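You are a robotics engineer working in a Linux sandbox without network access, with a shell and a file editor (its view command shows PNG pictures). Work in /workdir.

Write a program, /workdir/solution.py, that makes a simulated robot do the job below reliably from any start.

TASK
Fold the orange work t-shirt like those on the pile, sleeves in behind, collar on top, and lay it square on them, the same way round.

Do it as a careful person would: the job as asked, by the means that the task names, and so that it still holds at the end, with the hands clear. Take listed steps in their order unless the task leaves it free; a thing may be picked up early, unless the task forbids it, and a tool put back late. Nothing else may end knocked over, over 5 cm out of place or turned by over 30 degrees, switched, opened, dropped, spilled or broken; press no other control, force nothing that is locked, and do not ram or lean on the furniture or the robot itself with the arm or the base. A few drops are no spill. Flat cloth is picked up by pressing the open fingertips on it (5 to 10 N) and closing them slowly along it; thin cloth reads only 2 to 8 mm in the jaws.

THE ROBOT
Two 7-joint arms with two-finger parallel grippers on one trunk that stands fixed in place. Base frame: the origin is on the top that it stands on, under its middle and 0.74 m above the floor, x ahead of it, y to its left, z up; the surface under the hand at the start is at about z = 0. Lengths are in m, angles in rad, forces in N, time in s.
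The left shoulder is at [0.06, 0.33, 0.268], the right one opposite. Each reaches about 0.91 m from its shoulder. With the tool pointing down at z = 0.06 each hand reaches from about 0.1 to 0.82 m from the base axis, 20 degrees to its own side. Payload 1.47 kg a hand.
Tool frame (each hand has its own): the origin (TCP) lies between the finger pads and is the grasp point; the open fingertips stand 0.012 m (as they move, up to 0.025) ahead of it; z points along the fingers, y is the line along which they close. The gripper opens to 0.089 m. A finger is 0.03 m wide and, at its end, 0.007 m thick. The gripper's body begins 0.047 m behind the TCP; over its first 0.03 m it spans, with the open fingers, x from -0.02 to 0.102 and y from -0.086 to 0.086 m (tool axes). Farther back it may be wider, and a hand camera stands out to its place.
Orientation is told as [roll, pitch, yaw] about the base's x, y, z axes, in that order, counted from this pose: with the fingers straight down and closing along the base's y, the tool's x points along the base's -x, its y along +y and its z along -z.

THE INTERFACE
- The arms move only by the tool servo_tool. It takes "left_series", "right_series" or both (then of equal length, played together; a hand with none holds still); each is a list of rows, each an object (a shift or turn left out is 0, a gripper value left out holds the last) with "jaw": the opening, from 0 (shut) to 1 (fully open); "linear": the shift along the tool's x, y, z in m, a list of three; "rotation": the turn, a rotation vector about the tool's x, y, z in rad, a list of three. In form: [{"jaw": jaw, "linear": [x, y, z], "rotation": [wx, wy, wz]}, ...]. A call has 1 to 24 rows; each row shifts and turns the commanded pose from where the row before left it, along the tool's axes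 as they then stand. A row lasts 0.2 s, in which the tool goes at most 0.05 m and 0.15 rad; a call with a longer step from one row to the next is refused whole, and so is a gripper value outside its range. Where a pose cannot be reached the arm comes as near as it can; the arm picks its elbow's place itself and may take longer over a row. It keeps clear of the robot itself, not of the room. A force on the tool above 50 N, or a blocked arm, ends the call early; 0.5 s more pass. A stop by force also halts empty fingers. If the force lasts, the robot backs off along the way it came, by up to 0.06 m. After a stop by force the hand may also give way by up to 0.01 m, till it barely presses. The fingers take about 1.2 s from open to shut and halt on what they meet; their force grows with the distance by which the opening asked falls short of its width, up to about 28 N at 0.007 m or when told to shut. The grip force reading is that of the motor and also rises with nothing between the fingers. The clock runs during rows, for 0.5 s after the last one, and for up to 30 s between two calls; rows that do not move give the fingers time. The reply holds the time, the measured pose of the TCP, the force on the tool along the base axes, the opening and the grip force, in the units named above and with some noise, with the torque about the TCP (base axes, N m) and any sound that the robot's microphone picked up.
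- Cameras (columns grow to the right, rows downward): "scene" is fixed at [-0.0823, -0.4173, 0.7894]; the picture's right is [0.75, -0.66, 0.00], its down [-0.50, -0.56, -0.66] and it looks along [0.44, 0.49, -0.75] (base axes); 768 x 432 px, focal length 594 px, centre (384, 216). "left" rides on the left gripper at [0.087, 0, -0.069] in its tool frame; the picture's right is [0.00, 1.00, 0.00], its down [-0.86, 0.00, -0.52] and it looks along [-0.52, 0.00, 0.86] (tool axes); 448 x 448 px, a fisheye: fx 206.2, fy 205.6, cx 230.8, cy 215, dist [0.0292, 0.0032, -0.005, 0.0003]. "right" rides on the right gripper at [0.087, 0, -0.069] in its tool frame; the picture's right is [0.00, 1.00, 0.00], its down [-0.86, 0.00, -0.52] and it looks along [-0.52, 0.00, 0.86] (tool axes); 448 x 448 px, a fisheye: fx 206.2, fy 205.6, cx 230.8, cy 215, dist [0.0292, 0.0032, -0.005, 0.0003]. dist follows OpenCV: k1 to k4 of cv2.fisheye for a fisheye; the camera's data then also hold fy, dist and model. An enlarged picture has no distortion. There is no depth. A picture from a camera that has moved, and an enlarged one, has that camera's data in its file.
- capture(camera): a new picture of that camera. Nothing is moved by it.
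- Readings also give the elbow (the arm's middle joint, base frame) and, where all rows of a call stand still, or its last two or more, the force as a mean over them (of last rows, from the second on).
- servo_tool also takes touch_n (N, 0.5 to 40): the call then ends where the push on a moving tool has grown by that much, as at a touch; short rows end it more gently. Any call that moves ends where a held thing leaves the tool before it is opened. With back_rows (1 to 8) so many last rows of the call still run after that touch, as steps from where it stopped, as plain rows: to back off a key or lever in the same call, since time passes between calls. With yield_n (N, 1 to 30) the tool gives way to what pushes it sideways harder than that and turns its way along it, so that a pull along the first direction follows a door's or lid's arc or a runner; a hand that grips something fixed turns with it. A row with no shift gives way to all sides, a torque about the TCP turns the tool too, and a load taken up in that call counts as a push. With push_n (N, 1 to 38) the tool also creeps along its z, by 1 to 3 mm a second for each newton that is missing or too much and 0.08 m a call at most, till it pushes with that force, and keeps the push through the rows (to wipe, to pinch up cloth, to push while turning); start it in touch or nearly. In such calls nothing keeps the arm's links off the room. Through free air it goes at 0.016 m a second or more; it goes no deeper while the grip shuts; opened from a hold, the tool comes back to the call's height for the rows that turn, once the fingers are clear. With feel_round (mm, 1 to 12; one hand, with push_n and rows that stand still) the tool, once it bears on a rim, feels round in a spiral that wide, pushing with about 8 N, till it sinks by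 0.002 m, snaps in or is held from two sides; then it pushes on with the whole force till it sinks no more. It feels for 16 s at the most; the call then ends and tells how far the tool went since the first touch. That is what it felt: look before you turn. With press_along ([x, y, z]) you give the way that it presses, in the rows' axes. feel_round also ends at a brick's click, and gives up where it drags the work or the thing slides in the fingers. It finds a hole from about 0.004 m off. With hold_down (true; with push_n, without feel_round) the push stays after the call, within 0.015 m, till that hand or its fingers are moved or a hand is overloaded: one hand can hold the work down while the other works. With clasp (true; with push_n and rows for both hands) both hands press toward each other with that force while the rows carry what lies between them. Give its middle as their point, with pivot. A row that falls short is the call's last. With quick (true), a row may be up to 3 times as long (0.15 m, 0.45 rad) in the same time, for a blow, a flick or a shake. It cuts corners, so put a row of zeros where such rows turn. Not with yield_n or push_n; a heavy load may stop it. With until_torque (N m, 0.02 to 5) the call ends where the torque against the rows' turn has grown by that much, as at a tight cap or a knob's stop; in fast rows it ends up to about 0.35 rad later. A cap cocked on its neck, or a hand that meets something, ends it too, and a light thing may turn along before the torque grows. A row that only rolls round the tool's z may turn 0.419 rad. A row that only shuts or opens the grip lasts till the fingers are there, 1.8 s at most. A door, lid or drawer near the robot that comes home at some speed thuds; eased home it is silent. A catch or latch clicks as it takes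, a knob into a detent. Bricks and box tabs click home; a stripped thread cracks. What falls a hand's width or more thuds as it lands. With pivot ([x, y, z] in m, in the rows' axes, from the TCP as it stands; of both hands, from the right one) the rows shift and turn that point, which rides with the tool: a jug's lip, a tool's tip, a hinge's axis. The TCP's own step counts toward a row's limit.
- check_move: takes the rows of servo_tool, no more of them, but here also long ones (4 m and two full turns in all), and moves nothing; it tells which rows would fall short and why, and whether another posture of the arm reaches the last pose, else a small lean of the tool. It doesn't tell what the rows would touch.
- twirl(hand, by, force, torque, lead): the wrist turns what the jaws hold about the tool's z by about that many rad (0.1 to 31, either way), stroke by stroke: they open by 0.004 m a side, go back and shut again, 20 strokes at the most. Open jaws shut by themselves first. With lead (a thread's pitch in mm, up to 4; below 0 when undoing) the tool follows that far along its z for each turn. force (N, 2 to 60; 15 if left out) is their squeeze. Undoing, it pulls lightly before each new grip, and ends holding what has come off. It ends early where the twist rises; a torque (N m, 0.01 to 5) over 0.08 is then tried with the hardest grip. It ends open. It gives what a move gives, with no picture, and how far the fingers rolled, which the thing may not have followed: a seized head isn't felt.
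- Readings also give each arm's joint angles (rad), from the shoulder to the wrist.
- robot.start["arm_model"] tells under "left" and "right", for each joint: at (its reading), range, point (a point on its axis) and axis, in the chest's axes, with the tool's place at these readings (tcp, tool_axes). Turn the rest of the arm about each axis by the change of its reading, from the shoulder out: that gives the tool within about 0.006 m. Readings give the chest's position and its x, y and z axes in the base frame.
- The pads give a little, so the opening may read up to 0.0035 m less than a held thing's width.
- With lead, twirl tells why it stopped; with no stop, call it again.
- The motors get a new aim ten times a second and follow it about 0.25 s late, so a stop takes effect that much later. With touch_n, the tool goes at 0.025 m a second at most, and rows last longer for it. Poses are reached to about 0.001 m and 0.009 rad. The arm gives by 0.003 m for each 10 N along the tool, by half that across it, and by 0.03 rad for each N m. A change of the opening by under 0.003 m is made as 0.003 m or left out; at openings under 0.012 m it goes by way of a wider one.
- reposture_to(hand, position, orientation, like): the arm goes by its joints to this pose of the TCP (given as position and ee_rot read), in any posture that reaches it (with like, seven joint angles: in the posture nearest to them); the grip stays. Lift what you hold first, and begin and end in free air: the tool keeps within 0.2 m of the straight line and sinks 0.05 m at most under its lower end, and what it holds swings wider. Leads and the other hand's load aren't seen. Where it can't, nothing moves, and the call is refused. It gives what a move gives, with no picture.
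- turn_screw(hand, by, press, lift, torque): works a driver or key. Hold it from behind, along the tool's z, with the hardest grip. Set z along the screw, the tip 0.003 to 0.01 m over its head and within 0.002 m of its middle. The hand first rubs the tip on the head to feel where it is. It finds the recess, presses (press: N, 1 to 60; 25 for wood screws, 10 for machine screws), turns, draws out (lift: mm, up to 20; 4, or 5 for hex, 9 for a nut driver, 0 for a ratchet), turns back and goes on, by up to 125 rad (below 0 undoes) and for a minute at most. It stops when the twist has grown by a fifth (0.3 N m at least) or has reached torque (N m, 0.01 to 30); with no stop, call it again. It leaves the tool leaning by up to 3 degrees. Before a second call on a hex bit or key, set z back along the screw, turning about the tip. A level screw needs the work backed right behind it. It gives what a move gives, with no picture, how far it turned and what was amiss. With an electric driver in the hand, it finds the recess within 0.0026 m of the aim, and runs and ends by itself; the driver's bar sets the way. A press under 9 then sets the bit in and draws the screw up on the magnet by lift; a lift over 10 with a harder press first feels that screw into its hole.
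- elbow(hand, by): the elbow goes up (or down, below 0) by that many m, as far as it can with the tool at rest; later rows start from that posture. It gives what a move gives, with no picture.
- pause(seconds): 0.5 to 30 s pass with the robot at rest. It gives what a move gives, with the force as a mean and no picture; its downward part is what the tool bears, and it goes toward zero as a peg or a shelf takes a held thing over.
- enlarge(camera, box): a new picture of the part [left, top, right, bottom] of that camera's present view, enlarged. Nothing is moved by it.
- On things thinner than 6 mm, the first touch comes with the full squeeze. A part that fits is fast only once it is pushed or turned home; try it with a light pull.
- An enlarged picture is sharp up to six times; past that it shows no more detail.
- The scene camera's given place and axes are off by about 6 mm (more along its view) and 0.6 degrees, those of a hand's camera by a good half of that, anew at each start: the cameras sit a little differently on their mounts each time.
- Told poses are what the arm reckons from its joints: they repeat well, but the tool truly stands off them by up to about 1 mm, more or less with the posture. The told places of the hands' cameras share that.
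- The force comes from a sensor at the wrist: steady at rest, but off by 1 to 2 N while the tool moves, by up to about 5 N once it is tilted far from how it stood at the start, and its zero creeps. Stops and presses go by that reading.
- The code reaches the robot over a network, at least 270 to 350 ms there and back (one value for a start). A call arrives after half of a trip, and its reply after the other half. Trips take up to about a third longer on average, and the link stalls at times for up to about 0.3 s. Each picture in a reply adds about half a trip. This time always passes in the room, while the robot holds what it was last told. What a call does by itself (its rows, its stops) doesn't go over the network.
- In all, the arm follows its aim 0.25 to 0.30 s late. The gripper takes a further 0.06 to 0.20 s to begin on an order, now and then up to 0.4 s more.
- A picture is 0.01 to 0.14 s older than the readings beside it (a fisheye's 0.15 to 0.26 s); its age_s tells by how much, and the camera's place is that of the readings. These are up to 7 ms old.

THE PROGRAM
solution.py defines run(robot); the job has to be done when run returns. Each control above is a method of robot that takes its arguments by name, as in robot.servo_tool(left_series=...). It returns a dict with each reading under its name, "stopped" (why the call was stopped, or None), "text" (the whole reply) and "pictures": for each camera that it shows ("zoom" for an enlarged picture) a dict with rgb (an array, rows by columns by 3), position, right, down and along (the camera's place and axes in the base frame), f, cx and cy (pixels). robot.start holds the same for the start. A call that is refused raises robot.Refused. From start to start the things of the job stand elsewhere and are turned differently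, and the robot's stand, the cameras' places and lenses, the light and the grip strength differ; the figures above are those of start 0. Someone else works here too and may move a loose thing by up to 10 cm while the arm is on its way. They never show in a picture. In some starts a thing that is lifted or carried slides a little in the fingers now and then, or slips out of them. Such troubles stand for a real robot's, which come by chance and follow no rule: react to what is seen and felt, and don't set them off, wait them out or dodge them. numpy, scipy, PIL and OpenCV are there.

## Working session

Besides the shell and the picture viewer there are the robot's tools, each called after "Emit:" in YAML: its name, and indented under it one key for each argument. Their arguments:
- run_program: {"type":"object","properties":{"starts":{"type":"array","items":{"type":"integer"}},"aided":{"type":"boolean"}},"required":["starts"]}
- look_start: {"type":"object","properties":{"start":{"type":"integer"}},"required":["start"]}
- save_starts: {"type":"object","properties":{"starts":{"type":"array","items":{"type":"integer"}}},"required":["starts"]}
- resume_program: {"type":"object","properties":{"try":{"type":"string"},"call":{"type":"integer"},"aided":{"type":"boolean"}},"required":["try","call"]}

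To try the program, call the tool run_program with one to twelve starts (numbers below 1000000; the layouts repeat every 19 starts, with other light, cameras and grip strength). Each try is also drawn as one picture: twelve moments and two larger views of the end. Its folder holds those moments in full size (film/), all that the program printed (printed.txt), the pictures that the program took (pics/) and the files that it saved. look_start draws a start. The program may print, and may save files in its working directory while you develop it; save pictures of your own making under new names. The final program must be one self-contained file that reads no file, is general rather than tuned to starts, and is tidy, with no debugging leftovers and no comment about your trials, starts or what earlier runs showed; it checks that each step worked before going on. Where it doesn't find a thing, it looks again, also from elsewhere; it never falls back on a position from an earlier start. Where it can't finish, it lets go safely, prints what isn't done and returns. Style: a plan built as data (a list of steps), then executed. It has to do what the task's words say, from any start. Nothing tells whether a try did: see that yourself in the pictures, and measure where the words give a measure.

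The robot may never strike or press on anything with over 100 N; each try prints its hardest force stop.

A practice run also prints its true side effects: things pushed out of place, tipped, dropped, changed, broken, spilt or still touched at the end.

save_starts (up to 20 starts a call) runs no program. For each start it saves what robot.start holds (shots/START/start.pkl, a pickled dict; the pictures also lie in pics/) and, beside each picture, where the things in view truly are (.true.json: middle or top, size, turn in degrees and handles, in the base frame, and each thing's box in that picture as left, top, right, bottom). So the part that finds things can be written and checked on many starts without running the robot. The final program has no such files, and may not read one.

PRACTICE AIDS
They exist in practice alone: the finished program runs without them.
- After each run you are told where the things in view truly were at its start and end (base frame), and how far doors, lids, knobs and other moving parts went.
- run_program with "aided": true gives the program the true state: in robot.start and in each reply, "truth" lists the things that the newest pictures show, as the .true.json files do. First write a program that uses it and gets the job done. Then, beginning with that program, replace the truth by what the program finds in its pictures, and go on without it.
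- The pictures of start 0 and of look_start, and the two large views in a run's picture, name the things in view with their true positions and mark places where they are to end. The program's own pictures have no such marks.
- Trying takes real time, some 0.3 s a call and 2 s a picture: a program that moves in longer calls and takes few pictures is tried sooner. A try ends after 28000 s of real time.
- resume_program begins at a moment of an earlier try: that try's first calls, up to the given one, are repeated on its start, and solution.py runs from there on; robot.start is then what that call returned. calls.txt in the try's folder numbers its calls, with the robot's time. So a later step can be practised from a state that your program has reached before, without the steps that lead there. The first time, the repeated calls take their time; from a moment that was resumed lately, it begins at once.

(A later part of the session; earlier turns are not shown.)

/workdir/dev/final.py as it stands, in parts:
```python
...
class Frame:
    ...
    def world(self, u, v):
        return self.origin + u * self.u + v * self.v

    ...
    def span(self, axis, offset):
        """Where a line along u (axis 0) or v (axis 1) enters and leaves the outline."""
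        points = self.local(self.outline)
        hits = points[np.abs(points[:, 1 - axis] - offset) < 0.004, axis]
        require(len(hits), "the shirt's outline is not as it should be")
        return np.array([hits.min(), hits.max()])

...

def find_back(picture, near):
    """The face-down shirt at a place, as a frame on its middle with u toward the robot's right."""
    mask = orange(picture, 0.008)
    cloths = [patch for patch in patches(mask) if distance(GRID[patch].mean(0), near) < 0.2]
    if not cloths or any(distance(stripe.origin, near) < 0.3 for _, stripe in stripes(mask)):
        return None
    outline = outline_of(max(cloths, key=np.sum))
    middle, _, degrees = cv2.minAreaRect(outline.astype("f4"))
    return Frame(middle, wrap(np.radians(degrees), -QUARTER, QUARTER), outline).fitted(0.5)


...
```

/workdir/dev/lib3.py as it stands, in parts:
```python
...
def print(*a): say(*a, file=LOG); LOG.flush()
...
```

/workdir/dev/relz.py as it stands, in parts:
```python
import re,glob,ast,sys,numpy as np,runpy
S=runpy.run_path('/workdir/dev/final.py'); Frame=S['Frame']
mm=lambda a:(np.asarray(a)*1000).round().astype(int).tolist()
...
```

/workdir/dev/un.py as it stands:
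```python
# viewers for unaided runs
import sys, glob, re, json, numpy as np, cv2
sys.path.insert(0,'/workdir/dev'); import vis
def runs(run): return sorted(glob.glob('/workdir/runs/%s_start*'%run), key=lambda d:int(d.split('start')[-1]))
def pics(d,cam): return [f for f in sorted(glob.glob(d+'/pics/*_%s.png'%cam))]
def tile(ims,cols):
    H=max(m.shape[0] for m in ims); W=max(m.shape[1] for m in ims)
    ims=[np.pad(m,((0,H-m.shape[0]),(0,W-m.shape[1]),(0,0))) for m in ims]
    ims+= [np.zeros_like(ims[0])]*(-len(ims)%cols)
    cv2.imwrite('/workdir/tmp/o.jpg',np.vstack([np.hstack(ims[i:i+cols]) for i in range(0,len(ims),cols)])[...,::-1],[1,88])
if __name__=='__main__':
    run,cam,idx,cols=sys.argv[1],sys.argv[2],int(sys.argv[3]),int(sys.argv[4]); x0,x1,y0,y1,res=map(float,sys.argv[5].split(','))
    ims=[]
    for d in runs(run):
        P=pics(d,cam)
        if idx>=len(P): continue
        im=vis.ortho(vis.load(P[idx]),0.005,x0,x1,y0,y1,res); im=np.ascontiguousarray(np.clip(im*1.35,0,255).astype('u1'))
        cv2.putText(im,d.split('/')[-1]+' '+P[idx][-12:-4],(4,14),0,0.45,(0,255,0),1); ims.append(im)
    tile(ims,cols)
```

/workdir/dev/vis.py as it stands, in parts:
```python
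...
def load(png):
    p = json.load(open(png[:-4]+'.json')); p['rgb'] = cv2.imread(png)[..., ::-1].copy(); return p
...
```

View /workdir/tmp/o.jpg

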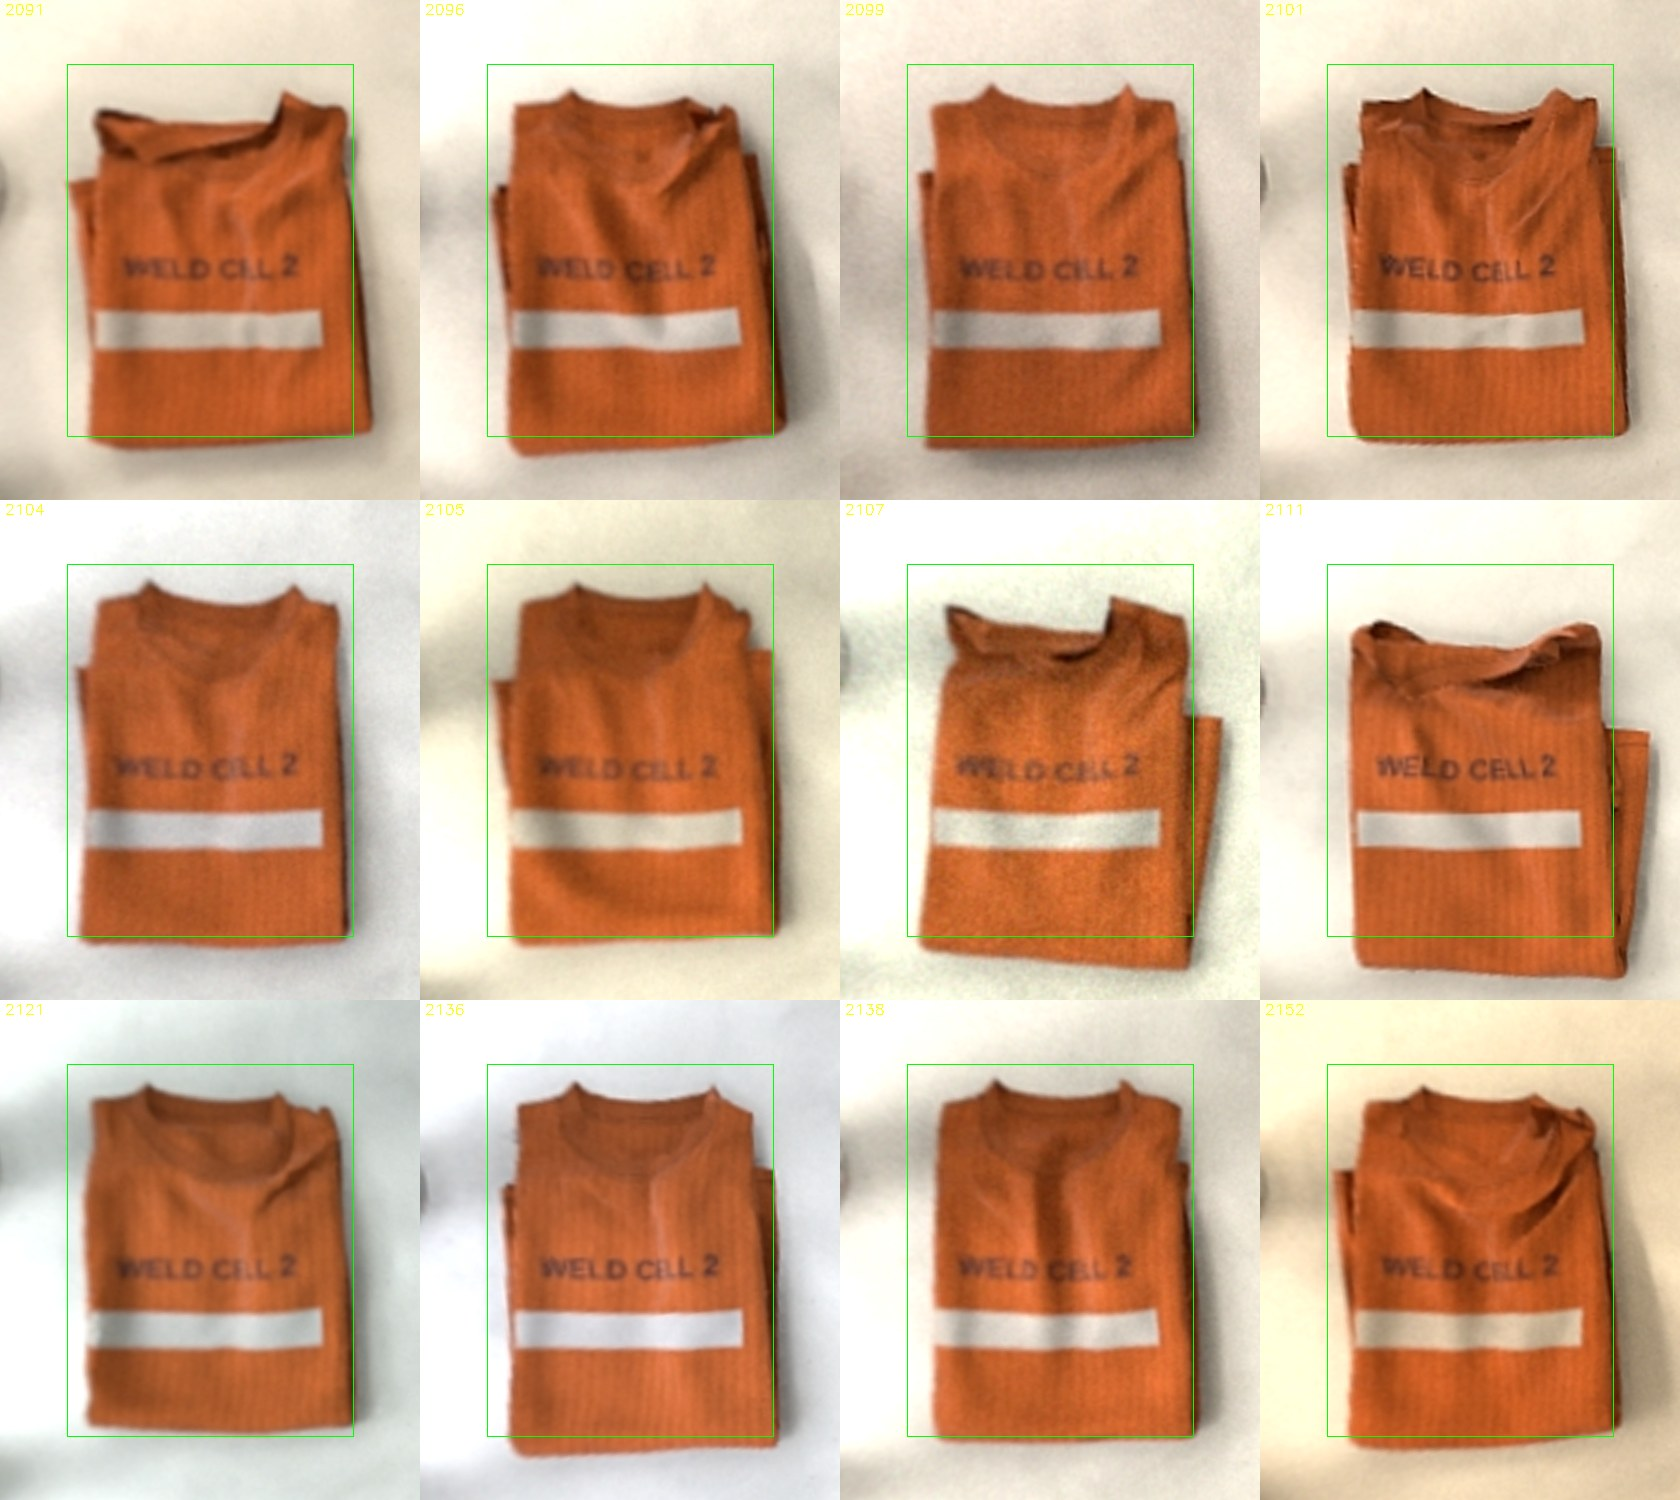

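```bash
cd /workdir; python3 dev/pre.py 040; sed -n 1,200p runs/044_start2111/calls.txt | cut -c1-200 | sed -n 50,85p
```

```text
1143 strip 84.9 stripe 84.7 crease(rel) -0.7 right side 1.3 left side 1.4 crease u -108 mid -7 w 272 top 246 neck -16
1144 strip 85.3 stripe 84.2 crease(rel) 1.3 right side 2.6 left side 2.4 crease u -116 mid -21 w 274 top 235 neck 9
1147 strip 86.5 stripe 83.3 crease(rel) 4.0 right side 7.1 left side 4.6 crease u -105 mid -22 w 269 top 227 neck 4
1150 strip 84.7 stripe 77.2 crease(rel) 4.4 right side 8.2 left side 6.8 crease u -118 mid -24 w 270 top 218 neck 4
1152 strip 85.3 stripe 81.4 crease(rel) 2.5 right side 4.3 left side 1.1 crease u -106 mid -16 w 272 top 254 neck -16
1158 strip 85.4 stripe 82.4 crease(rel) 2.7 right side 3.7 left side 4.2 crease u -108 mid -17 w 268 top 231 neck -2
1167 strip 84.9 stripe 81.2 crease(rel) 2.8 right side 5.0 left side 2.6 crease u -107 mid -14 w 272 top 243 neck -9
1175 strip 85.6 stripe 78.0 crease(rel) 6.2 right side 7.5 left side 9.2 crease u -108 mid -31 w 270 top 233 neck -6
1178 strip 84.6 stripe 81.2 crease(rel) 2.4 right side 5.4 left side 6.3 crease u -111 mid -19 w 276 top 243 neck -36
1183 strip 86.1 stripe 84.3 crease(rel) 1.7 right side 4.3 left side 2.3 crease u -114 mid -16 w 272 top 241 neck -19
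1191 strip 85.9 stripe 84.9 crease(rel) 0.6 right side 1.5 left side 0.8 crease u -127 mid -9 w 266 top 251 neck 7
50 137.4 s servo_tool
51 146.2 s servo_tool
52 148.7 s servo_tool
53 150.6 s servo_tool
54 155.7 s servo_tool
55 157.7 s servo_tool
56 161.2 s servo_tool
57 164.7 s servo_tool
58 170.7 s servo_tool
59 172.8 s servo_tool
60 173.2 s capture
61 176.1 s servo_tool
62 176.5 s capture
63 182.0 s servo_tool
64 182.4 s capture
65 188.0 s servo_tool
66 188.5 s capture
67 190.0 s servo_tool
68 190.3 s capture
69 194.1 s servo_tool
70 197.6 s servo_tool
71 201.0 s servo_tool
72 203.1 s servo_tool
73 205.2 s servo_tool
74 208.7 s servo_tool
75 212.7 s servo_tool
76 213.1 s capture
77 217.0 s servo_tool
78 220.4 s servo_tool
79 222.7 s servo_tool
80 224.8 s servo_tool
81 227.7 s servo_tool
82 229.8 s servo_tool
83 233.4 s servo_tool
84 235.9 s servo_tool
85 236.3 s capture
```

View /workdir/tmp/o.jpg

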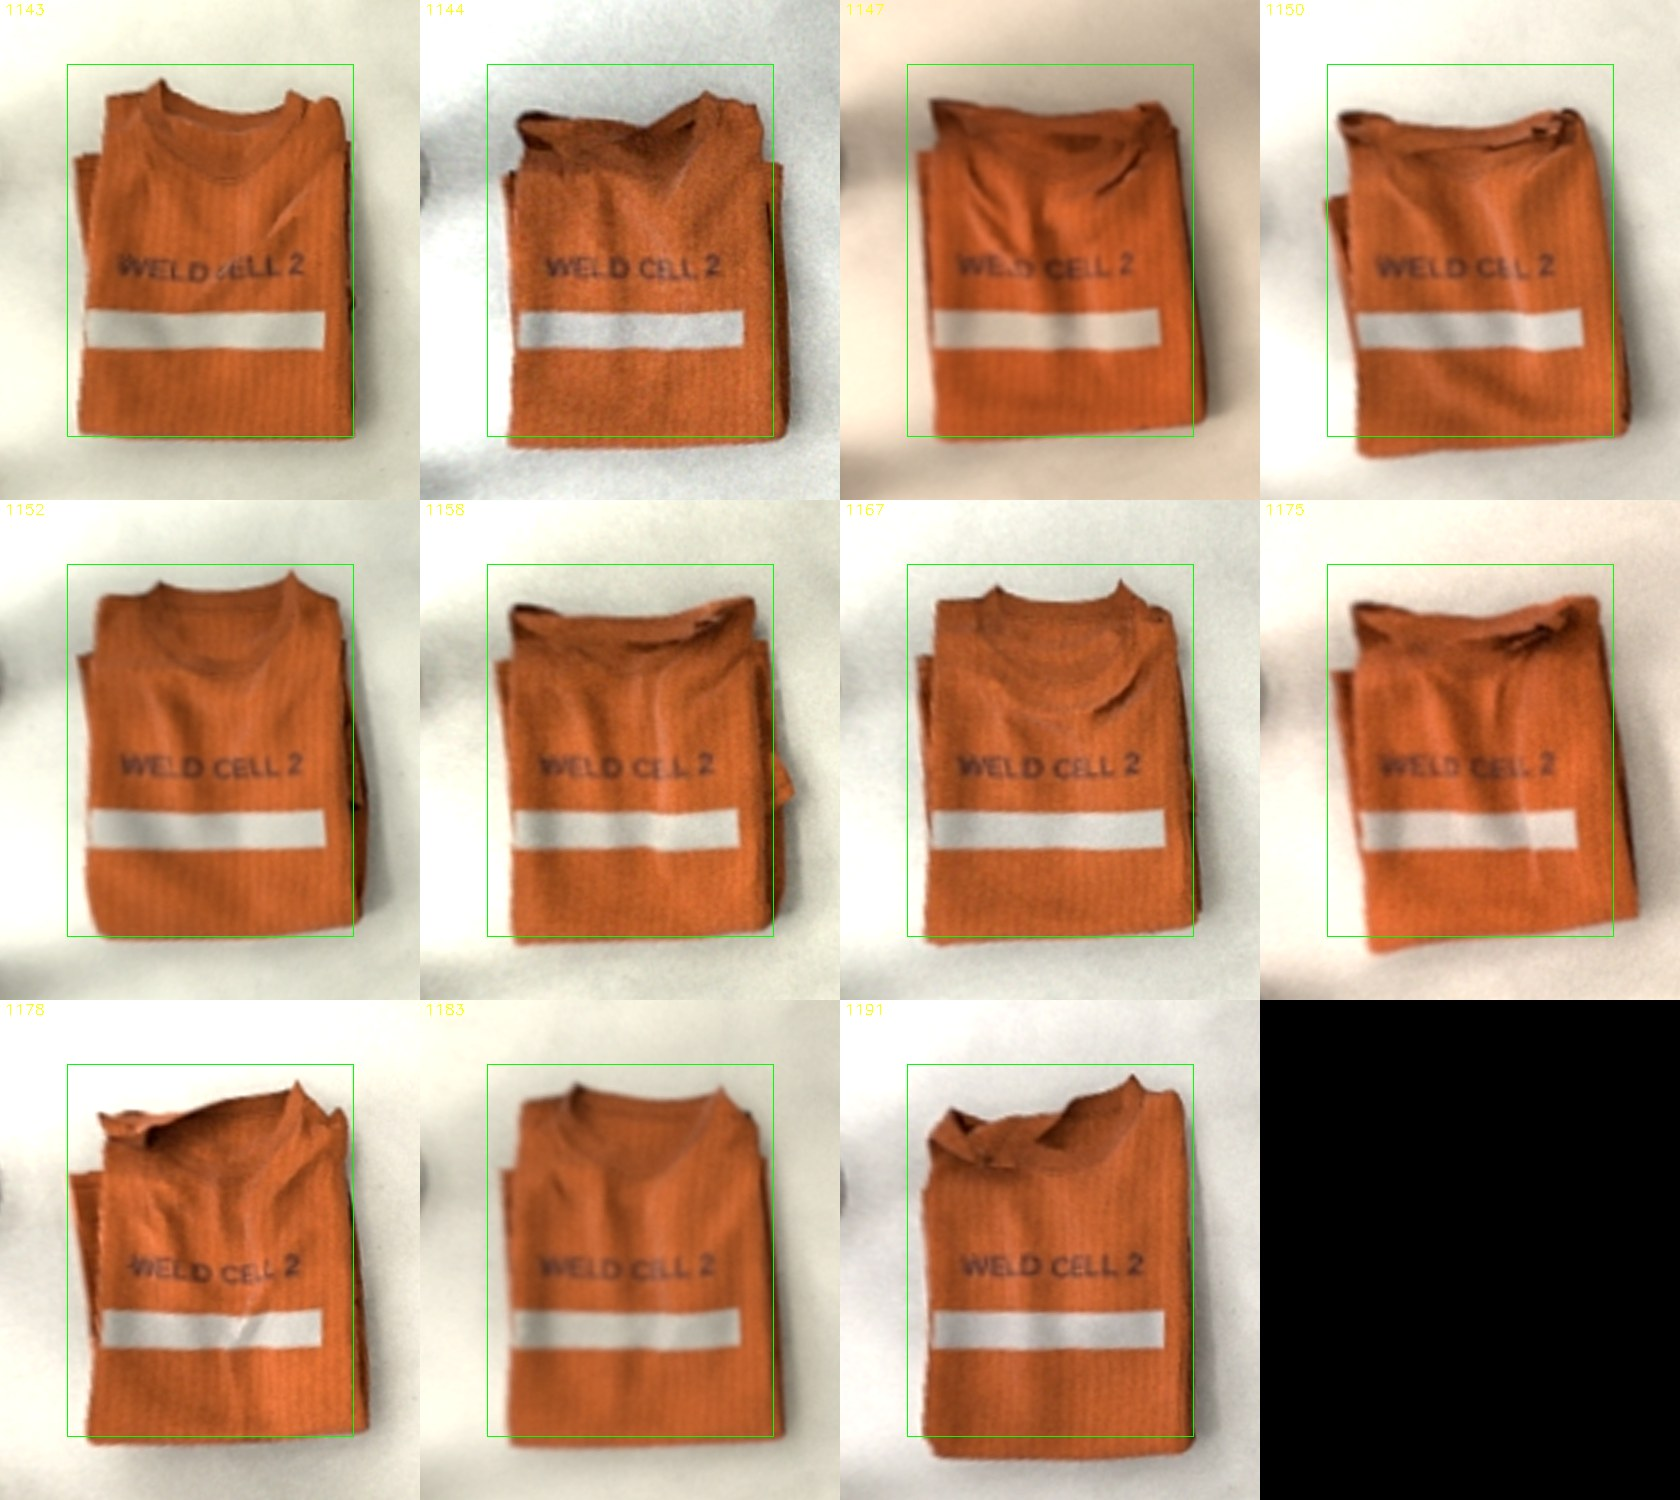

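```bash
cd /workdir; cat > tmp/seq.py <<'E'
import sys,glob
for run in sys.argv[1:]:
  for d in sorted(glob.glob('/workdir/runs/%s_start*'%run)):
    L=[l.split() for l in open(d+'/calls.txt') if l[0].isdigit()]
    print(d[-4:],''.join({'servo_tool':'s','capture':'C','reposture_to':'R'}.get(l[3],'?') for l in L))
E
python3 tmp/seq.py 040 044; head -3 runs/044_start2111/calls.txt; ls runs/044_start2111/pics | grep png | tr '\n' ' '
```

```text
1142 sCssCsssCsCsssssssCsCsCsCCsssssssssssssCsssCsCsCsCRsCsssssCsCsCsCsCsssssCsCsCRsCsCsssssCsCsC
1143 sCssCsssCsCsssssssCsCsCsCCsssssssCRsCCsssssCRsCCsssssssCsCsCsCsCsssssssCsssssssCCCRsCCssssssssCCCsssssssCssssssCC
1144 sCssCsssCsCsssssssCsCsCsCCsssssssCRsCCsssssCRsCCsssssssCsCsCsCsCsssssCssssssssCCCRsCCssssssssCCCssssssssCC
1147 sCssCsssCsCsssssssCsCsCsCCsssssssCRsCCsssssCRsCCsssssssCsCsCsCsCssssssCsssssssCCCRsCCssssssssCCCsssssssCsssssCC
1150 sCssCsssCsCsssssssCsCsCsCCsssssssCRsCCsssssCRsCCsssssssCsCsCsCsCsssssssCsssssssCCCRsCCssssssssCCCsssssssCsssssssCC
1152 sCssCsssCsCsssssssCsCsCsCCsssssssCRsCCsssssCRsCCsssssssCsCsCsCsCsssssssCssssssssCCCRsCCssssssssCCCssssssssCC
1158 sCssCsssCsCsssssssCsCsCsCCsssssssCRsCCsssssCRsCCsssssssCsCsCsCsCsssssssCsssssssCCCRsCCssssssssCCCsssssssCssssssCC
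1167 sCssCsssCsCsssssssCsCsCsCCsssssssCRsCCsssssCRsCCsssssssCsCsCsCsCsssssssCssssssssCCCRsCCssssssssCCCssssssssCssssssCC
1175 sCssCsssCsCsssssssCsCsCsCCsssssssCRsCCsssssCRsCCsssssssCsCsCsCsCsssssCsssssssCCCRsCCssssssssCCCssssssssCsssssCC
1178 sCssCsssCsCsssssssCsCsCsCCsssssssCRsCCsssssCRRsCCsssssssCsCsCsCsCsssssssCsssssssCCCRsCCssssssssCCCsssssssCssssssCC
1183 sCssCsssCsCsssssssCsCsCsCCsssssssCRsCCsssssCRsCCsssssssCsCsCsCsCssssssCssssssssCCCRsCCssssssssCCCssssssssCC
1191 sCssCsssCsCsssssssCsCsCsCCsssssssCRsCCsssssCRsCCsssssssCsCsCsCsCssssssCssssssssCCCRsCCssssssssCCCssssssssCC
2091 sCssCsssCsCsssssssCsCsCsCCsssssssCRsCCsssssCRsCCsssssssCsCsCsCsCsssssssCssssssssCCCRsCCssssssssCCCssssssssCssssssCC
2096 sCssCsssCsCsssssssCsCsCsCCsssssssCRsCCsssssCRsCCsssssssCsCsCsCsCssssssCssssssssCCCRsCCssssssssCCCssssssssCsssssCC
2099 RsCssCsssCsCsssssssCsCsCsCCsssssssCRsCCsssssCRsCCsssssssCsCsCsCsCssssssCssssssssCCCRsCCssssssssCCCssssssssCsssssCC
2101 sCssCsssCsCsssssssCsCsCsCCsssssssCRsCCsssssCRsCCsssssssCsCsCsCsCsssssssCssssssssCCCRsCCssssssssCCCssssssssCsssssssCC
2104 sCssCsssCsCsssssssCsCsCsCCsssssssCRsCCsssssCRsCCsssssssCsCsCsCsCsssssssCsssssssCCCRsCCssssssssCCCssssssssCsssssCC
2105 sCssCsssCsCsssssssCsCsCsCCsssssssCRsCCsssssCRsCCsssssssCsCsCsCsCsssssssCssssssssCCCRsCCssssssssCCCssssssssCsssssCC
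2107 sCssCsssCsCsssssssCsCsCsCCsssssssCRsCCsssssCRsCCssssssssssCsCsCsCsCssssssCsssssssCCCRsCCssssssssCCCssssssssCsssssCC
2111 sCssCsssCsCsssssssCsCsCsCCsssssssCRsCCsssssCRRsCCssssssssssCsCsCsCsCsssssssCssssssssCCCRsCCssssssssCCCssssssssCssssssCC
2121 RsCssCsssCsCsssssssCsCsCsCCsssssssCRsCCssssssssCRsCCsssssssCsCsCsCsCssssssCssssssssCCCRsCCssssssssCCCssssssssCC
2136 sCssCsssCsCsssssssCsCsCsCCsssssssCRsCCsssssCRsCCsssssssCsCsCsCsCsssssssCssssssssCCCRsCCssssssssCCCssssssssCssssssCC
2138 sCssCsssCsCsssssssCsCsCsCCsssssssCRsCCssssssssCRsCCsssssssCsCsCsCsCsssssssCsssssssCCCRsCCssssssssCCCsssssssCsssssssCC
2152 sCssCsssCsCssssssssssCsCsCsCCsssssssCRsCCsssssCRsCCsssssssCsCsCsCsCssssssCssssssssCCCRsCCssssssssCCCssssssssCC
1 5.2 s servo_tool
2 5.5 s capture
3 8.4 s servo_tool
000_left.png 000_right.png 000_scene.png 003_left.png 007_right.png 012_left.png 015_left.png 027_left.png 030_left.png 033_left.png 035_left.png 037_right.png 048_left.png 052_left.png 053_right.png 062_left.png 067_left.png 068_right.png 082_left.png 085_right.png 087_right.png 090_right.png 092_right.png 102_right.png 112_right.png 113_right.png 115_left.png 118_left.png 119_right.png 130_right.png 131_right.png 132_right.png 142_right.png 151_right.png 152_right.png 
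```

```bash
cd /workdir; python3 -c "
import json,glob
f=sorted(glob.glob('shots/*/pics/*scene.true.json'))[0]
print(json.dumps(json.load(open(f)))[:3000])"; cat dev/dbg.py | head -90; ls dev runs | tr '\n' ' ' | cut -c1-3000
```

```text
{"time_s": 0.0, "things": [{"name": "orange work t-shirt", "centre": [0.244, -0.136, 0.017], "corners": [[0.017, -0.131, 0.002], [0.437, -0.352, 0.002], [0.412, 0.103, 0.002], [0.156, 0.042, 0.005]], "top_z": 0.075, "own_corners": [[0.412, 0.103, 0.002], [0.017, -0.131, 0.002], [0.442, -0.325, 0.002], [0.253, -0.057, 0.07]], "lies_open": 0.35, "neck": [0.286, -0.182, 0.04], "box": [305, 206, 635, 432]}]}


# ================= practice wrapper (not part of the final program)
import time, inspect
LOG = open("log.txt", "w")
def log(*a): print(*a, file=LOG); LOG.flush()
def r3(a): return np.round(np.asarray(a, float), 3).tolist()
class Spy:
    def __init__(s, robot): s.robot, s.start, s.Refused, s.t = robot, robot.start, robot.Refused, time.time(); s.n = {}
    def where(s):
        fs = [f for f in inspect.stack()[2:] if f.function not in ("play", "move", "look", "run", "_run", "<lambda>", "search", "g", "_p", "see_front", "look_from", "<genexpr>", "attempt", "<module>")]
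        return "/".join("%s:%d" % (f.function, f.lineno) for f in fs[:2] if "solution" in f.filename or True)
    def servo_tool(s, **k):
        r = s.robot.servo_tool(**k)
        log("==", s.where(), "t=%.1f real %.0f" % (r["time"], time.time() - s.t), ("STOPPED " + r["stopped"]) if r["stopped"] else "")
        for h in HANDS:
            if h + "_series" in k: log("   ", h[0], r[h + "_position"], "F", r[h + "_force"], "M", r[h + "_wrist_torque"], "w", r[h + "_width"], r[h + "_grip_force"], "q", np.round(r[h + "_joint angles"], 2).tolist())
        for l in r["text"].split("\n"):
            if "short" in l or "sound" in l: log("NOTE", l)
        return r
    def capture(s, camera):
        r = s.robot.capture(camera=camera); s.n[camera] = s.n.get(camera, -1) + 1
        T_ = r.get("truth", [])
        log("PIC", camera, s.n[camera], s.where(), "|", [(t["centre"], t["yaw"] + 90) for t in T_ if "folded" in t["name"]], "|", [(t["own_corners"], t["neck"], t["top_z"], t) for t in T_ if "own_corners" in t])
        return r
    def reposture_to(s, **k):
        h = k["hand"]
        try: r = s.robot.reposture_to(**k)
        except s.robot.Refused as e: log("REPOSTURE refused", h, e); raise
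        log("REPOSTURE", h, r3(k["like"]), "->", r3(r[h + "_joint angles"]), r[h + "_position"], r["stopped"]); return r
    def __getattr__(s, n): return getattr(s.robot, n)
def _wrap(name):
    f = getattr(Job, name)
    def g(self, *a, **k):
        r = f(self, *a, **k); L = r.local(r.outline)
        log("SEEN", name, r3(r.origin), "%.1f deg" % np.degrees(r.angle), "box", r3(L.min(0)), r3(L.max(0))); return r
    setattr(Job, name, g)
_wrap("see_front"); _wrap("see_pile")
T["log"] = log
_pinch = Job.pinch
def _p(self, grips, *a, **k):
    e = {h: g.edge.copy() for h, g in grips.items()}
    try: return _pinch(self, grips, *a, **k)
    finally: log("PINCH", {h: (r3(g.spot()), "fix %.3f" % ((g.edge - e[h]) @ g.inward), self.shirt and r3(self.shirt.local(g.spot()))) for h, g in grips.items()})
Job.pinch = _p
def _peek(job, *cams):
    for c in cams or ("left", "right"): job.arms.robot.capture(camera=c)
T["peek"] = _peek
_run = run
def run(robot):
    k = np.array(list(robot.start["left_position"][:2]) + list(robot.start["right_position"][:2]))
    v = KEYS[min(KEYS, key=lambda q: np.abs(k - q).sum())]
    T.update(VARIANTS[v % len(VARIANTS)]); print("variant", v, VARIANTS[v % len(VARIANTS)])
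    _run(Spy(robot))
dev: build.sh c1_base.py c1_base_024.py c1_base_031.py c1_base_033.py c2_job.py c3_job.py c4_job.py c5_job.py c6_job.py dbg.py dry1.py e1.py e2.py e3.py e4.py e5.py e6.py e7.py e7a.py e8.py ends_040.json ends_044.json ext.py fin.py final.py final_040.py final_044.py half.py heap.py keys.py kin.py last.py lat.py lib0.py lib1.py lib2.py lib3.py lib4.py meas.py meas2.py mock.py mock2.py mock3.py mock4.py mock5.py mock6.py mock7.py mont.py near.py nth.py pinches.py pp.py pre.py probe.py probe2.py pw.py rel1.py rel2.py rel3.py relz.py sel.py sheet.py stack.py tab.py tips.py tops.py tpl.py un.py v15.py v16.py v17.py v19.py v20.py v24.py v26.py v32.py v33.py view.py vis.py  runs: 002_start1 003_start0 004_start16 005_start12 005_start17 005_start3 005_start7 007_start11 007_start16 008_start0 008_start11 008_start16 008_start17 009_start0 009_start10 009_start11 009_start12 009_start13 009_start14 009_start16 009_start17 009_start3 009_start4 009_start5 009_start8 010_start0 010_start10 010_start11 010_start12 010_start13 010_start14 010_start16 010_start17 010_start3 010_start4 010_start5 010_start8 011_start10 011_start11 011_start16 011_start4 011_start5 011_start7 012_start0 012_start10 012_start11 012_start14 012_start16 012_start17 012_start3 012_start4 013_start0 013_start10 013_start11 013_start12 013_start13 013_start14 013_start16 013_start17 013_start3 013_start4 013_start5 013_start8 014_start0 014_start10 014_start11 014_start12 014_start13 014_start14 014_start16 014_start17 014_start3 014_start4 014_start5 014_start8 015_start0 015_start1 015_start12 015_start14 015_start15 015_start16 015_start18 015_start2 015_start3 015_start6 015_start7 015_start9 016_start0 016_start1 016_start12 016_start14 016_start15 016_start17 016_start18 016_start2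 016_start3 016_start6 016_start7 016_start9 017_start10 017_start11 017_start13 017_start16 017_start17 017_start18 017_start2 017_start3 017_start4 017_start5 017_start7 017_start8 018_start0 019_start10 019_start11 019_start13 019_start17 019_start18 019_start2 019_start3 019_start4 019_start5 019_start7 019_start8 019_start9 020_start10 020_start11 020_start13 020_start17 020_start18 020_start2 020_start3 020_start4 020_start5 020_start7 020_start8 020_start9 021_start4 022_start5 023_start5 024_start10 024_start11 024_start13 024_start17 024_start18 024_start2 024_start3 024_start4 024_start5 024_start7 024_start8 024_start9 025_start3 026_start0 026_start1 026_start10 026_start12 026_start14 026_start15 026_start16 026_start18 026_start6 026_start7 026_start8 026_start9 027_start14 027_start18 027_start7 028_start0 028_start10 028_start14 028_start18 028_start6 028_start7 029_start10 029_start14 029_start18 029_start6 030_start1 030_start10 030_start13 030_start14 030_start18 030_start6 030_start7 030_start9 031_start10 031_start13 031_start14 031_start18 031_start6 031_start7 032_start1 032_start10 032_start12 032_start15 032_start16 032_start18 032_start2 032_start3 032_start4 032_start6 032_s
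```

```bash
cd /workdir; python3 - <<'E'
import cv2,numpy as np
ims=[]
for s in (2091,2101,2107,2111,2138,2099):
    im=cv2.imread(f'runs/044_start{s}/film.png'); print(im.shape)
    ims.append(im)
cv2.imwrite('tmp/o.jpg',ims[3],[1,88])
E
```

```text
(1000, 1280, 3)
(1000, 1280, 3)
(1000, 1280, 3)
(1000, 1280, 3)
(1000, 1280, 3)
(1000, 1280, 3)
```

View /workdir/tmp/o.jpg

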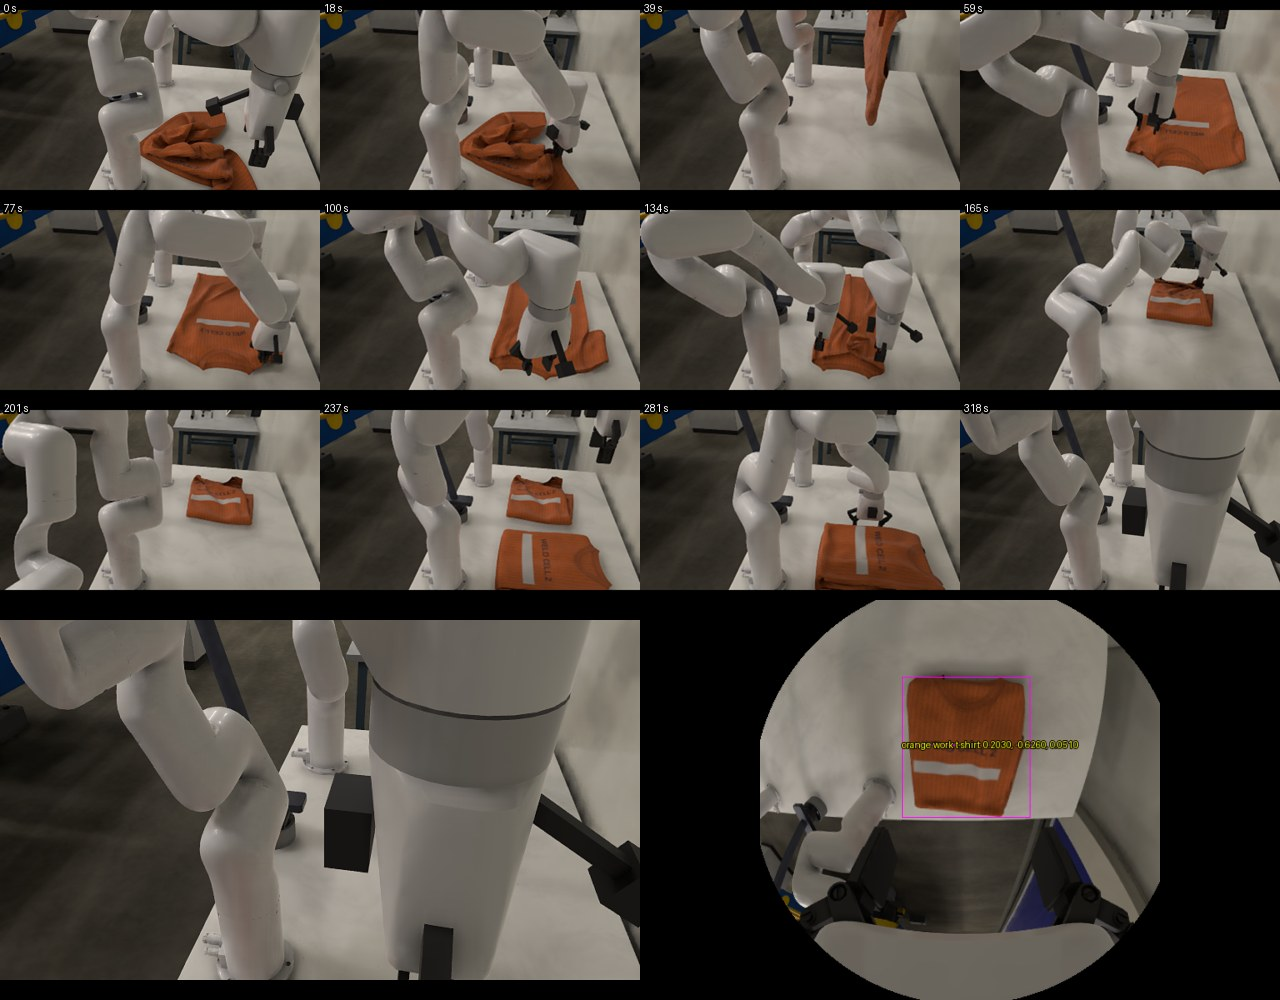

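```bash
cd /workdir; cat > tmp/w.py <<'E'
import sys; sys.path.insert(0,'/workdir/dev')
from un import *
import runpy
S=runpy.run_path('/workdir/dev/final.py'); Frame=S['Frame']
for run in sys.argv[1:]:
  for d in runs(run):
    L=[vis.load(f) for f in pics(d,'left')]
    st=[S['find_back'](p,(0.38,0.09)) for p in L if p['position'][2]>0.45 and abs(p['position'][1]-0.08)<0.01]
    if len(st)<2 or st[1] is None: continue
    s=st[1]; top=np.mean([s.span(0,v)[1] for v in np.linspace(-0.09,0.09,9)])
    print(d[-4:],'widths top-.06 %.0f mid %.0f hem %.0f'%tuple(1e3*np.ptp(s.span(1,u)) for u in (top-0.06,0,-0.28)),'drag %.0f'%(1e3*(s.world(top-0.337,0)[1]+0.005)), 'top y %.3f'%s.world(top,0)[1])
E
python3 tmp/w.py 040 044; grep -n "0\.25\b\|0\.268" dev/c5_job.py dev/c6_job.py | head
```

```text
1142 widths top-.06 383 mid 279 hem 197 drag 165 top y -0.173
1143 widths top-.06 247 mid 253 hem 280 drag 102 top y -0.239
1144 widths top-.06 247 mid 255 hem 273 drag 100 top y -0.241
1147 widths top-.06 250 mid 258 hem 259 drag 90 top y -0.251
1150 widths top-.06 247 mid 257 hem 270 drag 103 top y -0.237
1152 widths top-.06 254 mid 259 hem 259 drag 94 top y -0.247
1158 widths top-.06 251 mid 257 hem 271 drag 98 top y -0.242
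1167 widths top-.06 249 mid 263 hem 262 drag 90 top y -0.251
1175 widths top-.06 251 mid 255 hem 273 drag 99 top y -0.242
1178 widths top-.06 254 mid 259 hem 276 drag 101 top y -0.239
1183 widths top-.06 254 mid 255 hem 263 drag 108 top y -0.233
1191 widths top-.06 251 mid 254 hem 265 drag 96 top y -0.245
2091 widths top-.06 256 mid 261 hem 273 drag 109 top y -0.232
2096 widths top-.06 244 mid 256 hem 267 drag 108 top y -0.233
2099 widths top-.06 250 mid 257 hem 261 drag 107 top y -0.234
2101 widths top-.06 250 mid 259 hem 273 drag 99 top y -0.242
2104 widths top-.06 249 mid 249 hem 258 drag 103 top y -0.238
2105 widths top-.06 245 mid 250 hem 274 drag 111 top y -0.229
2107 widths top-.06 245 mid 256 hem 261 drag 103 top y -0.238
2111 widths top-.06 247 mid 256 hem 268 drag 111 top y -0.230
2121 widths top-.06 251 mid 250 hem 245 drag 100 top y -0.241
2136 widths top-.06 249 mid 259 hem 269 drag 106 top y -0.235
2138 widths top-.06 253 mid 259 hem 246 drag 109 top y -0.232
2152 widths top-.06 245 mid 260 hem 269 drag 99 top y -0.242
dev/c5_job.py:218:    arms.let_go({"left": [Pose((0.45, 0.25, 0.30), 2.3)], "right": [Pose((0.24, -0.26, 0.22), QUARTER)]})
dev/c5_job.py:249:    arms.let_go({"left": [Pose((0.42, 0.25, 0.30), 2.3)], "right": [Pose((0.32, -0.42, 0.25), 2.0)]})
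dev/c5_job.py:275:    arms.let_go({"left": [Pose((0.42, 0.25, 0.30), 2.3)], "right": [Pose((0.32, -0.42, 0.25), 2.3)]})
dev/c5_job.py:303:    arms.let_go({"left": [Pose((0.50, 0.3, 0.26), PI)], "right": [Pose((0.24, 0.0, 0.2), yaw), Pose((0.42, -0.25, 0.3), PI)]})
dev/c6_job.py:16:T = dict(width=dict(left=0.266, right=0.25), near=0.207, slant=0.06, out=[(0.44, 0.47)], far=[(0.60, 0.46, 0.4)] * 5, give=dict(left=0.002, right=0.024), arc=0.75,
dev/c6_job.py:241:    arms.let_go({"left": [Pose((0.45, 0.25, 0.30), 2.3)], "right": [Pose((0.24, -0.26, 0.22), QUARTER)]})
dev/c6_job.py:272:    arms.let_go({"left": [Pose((0.42, 0.25, 0.30), 2.3)], "right": [Pose((0.32, -0.42, 0.25), 2.0)]})
dev/c6_job.py:298:    arms.let_go({"left": [Pose((0.42, 0.25, 0.30), 2.3)], "right": [Pose((0.32, -0.42, 0.25), 2.3)]})
dev/c6_job.py:311:    job.attempt(arms.set_elbow, "right", -0.25, 0.1)
dev/c6_job.py:327:    arms.let_go({"left": [Pose((0.50, 0.3, 0.26), PI)], "right": [Pose((0.24, 0.0, 0.2), yaw), Pose((0.42, -0.25, 0.3), PI)]})
```

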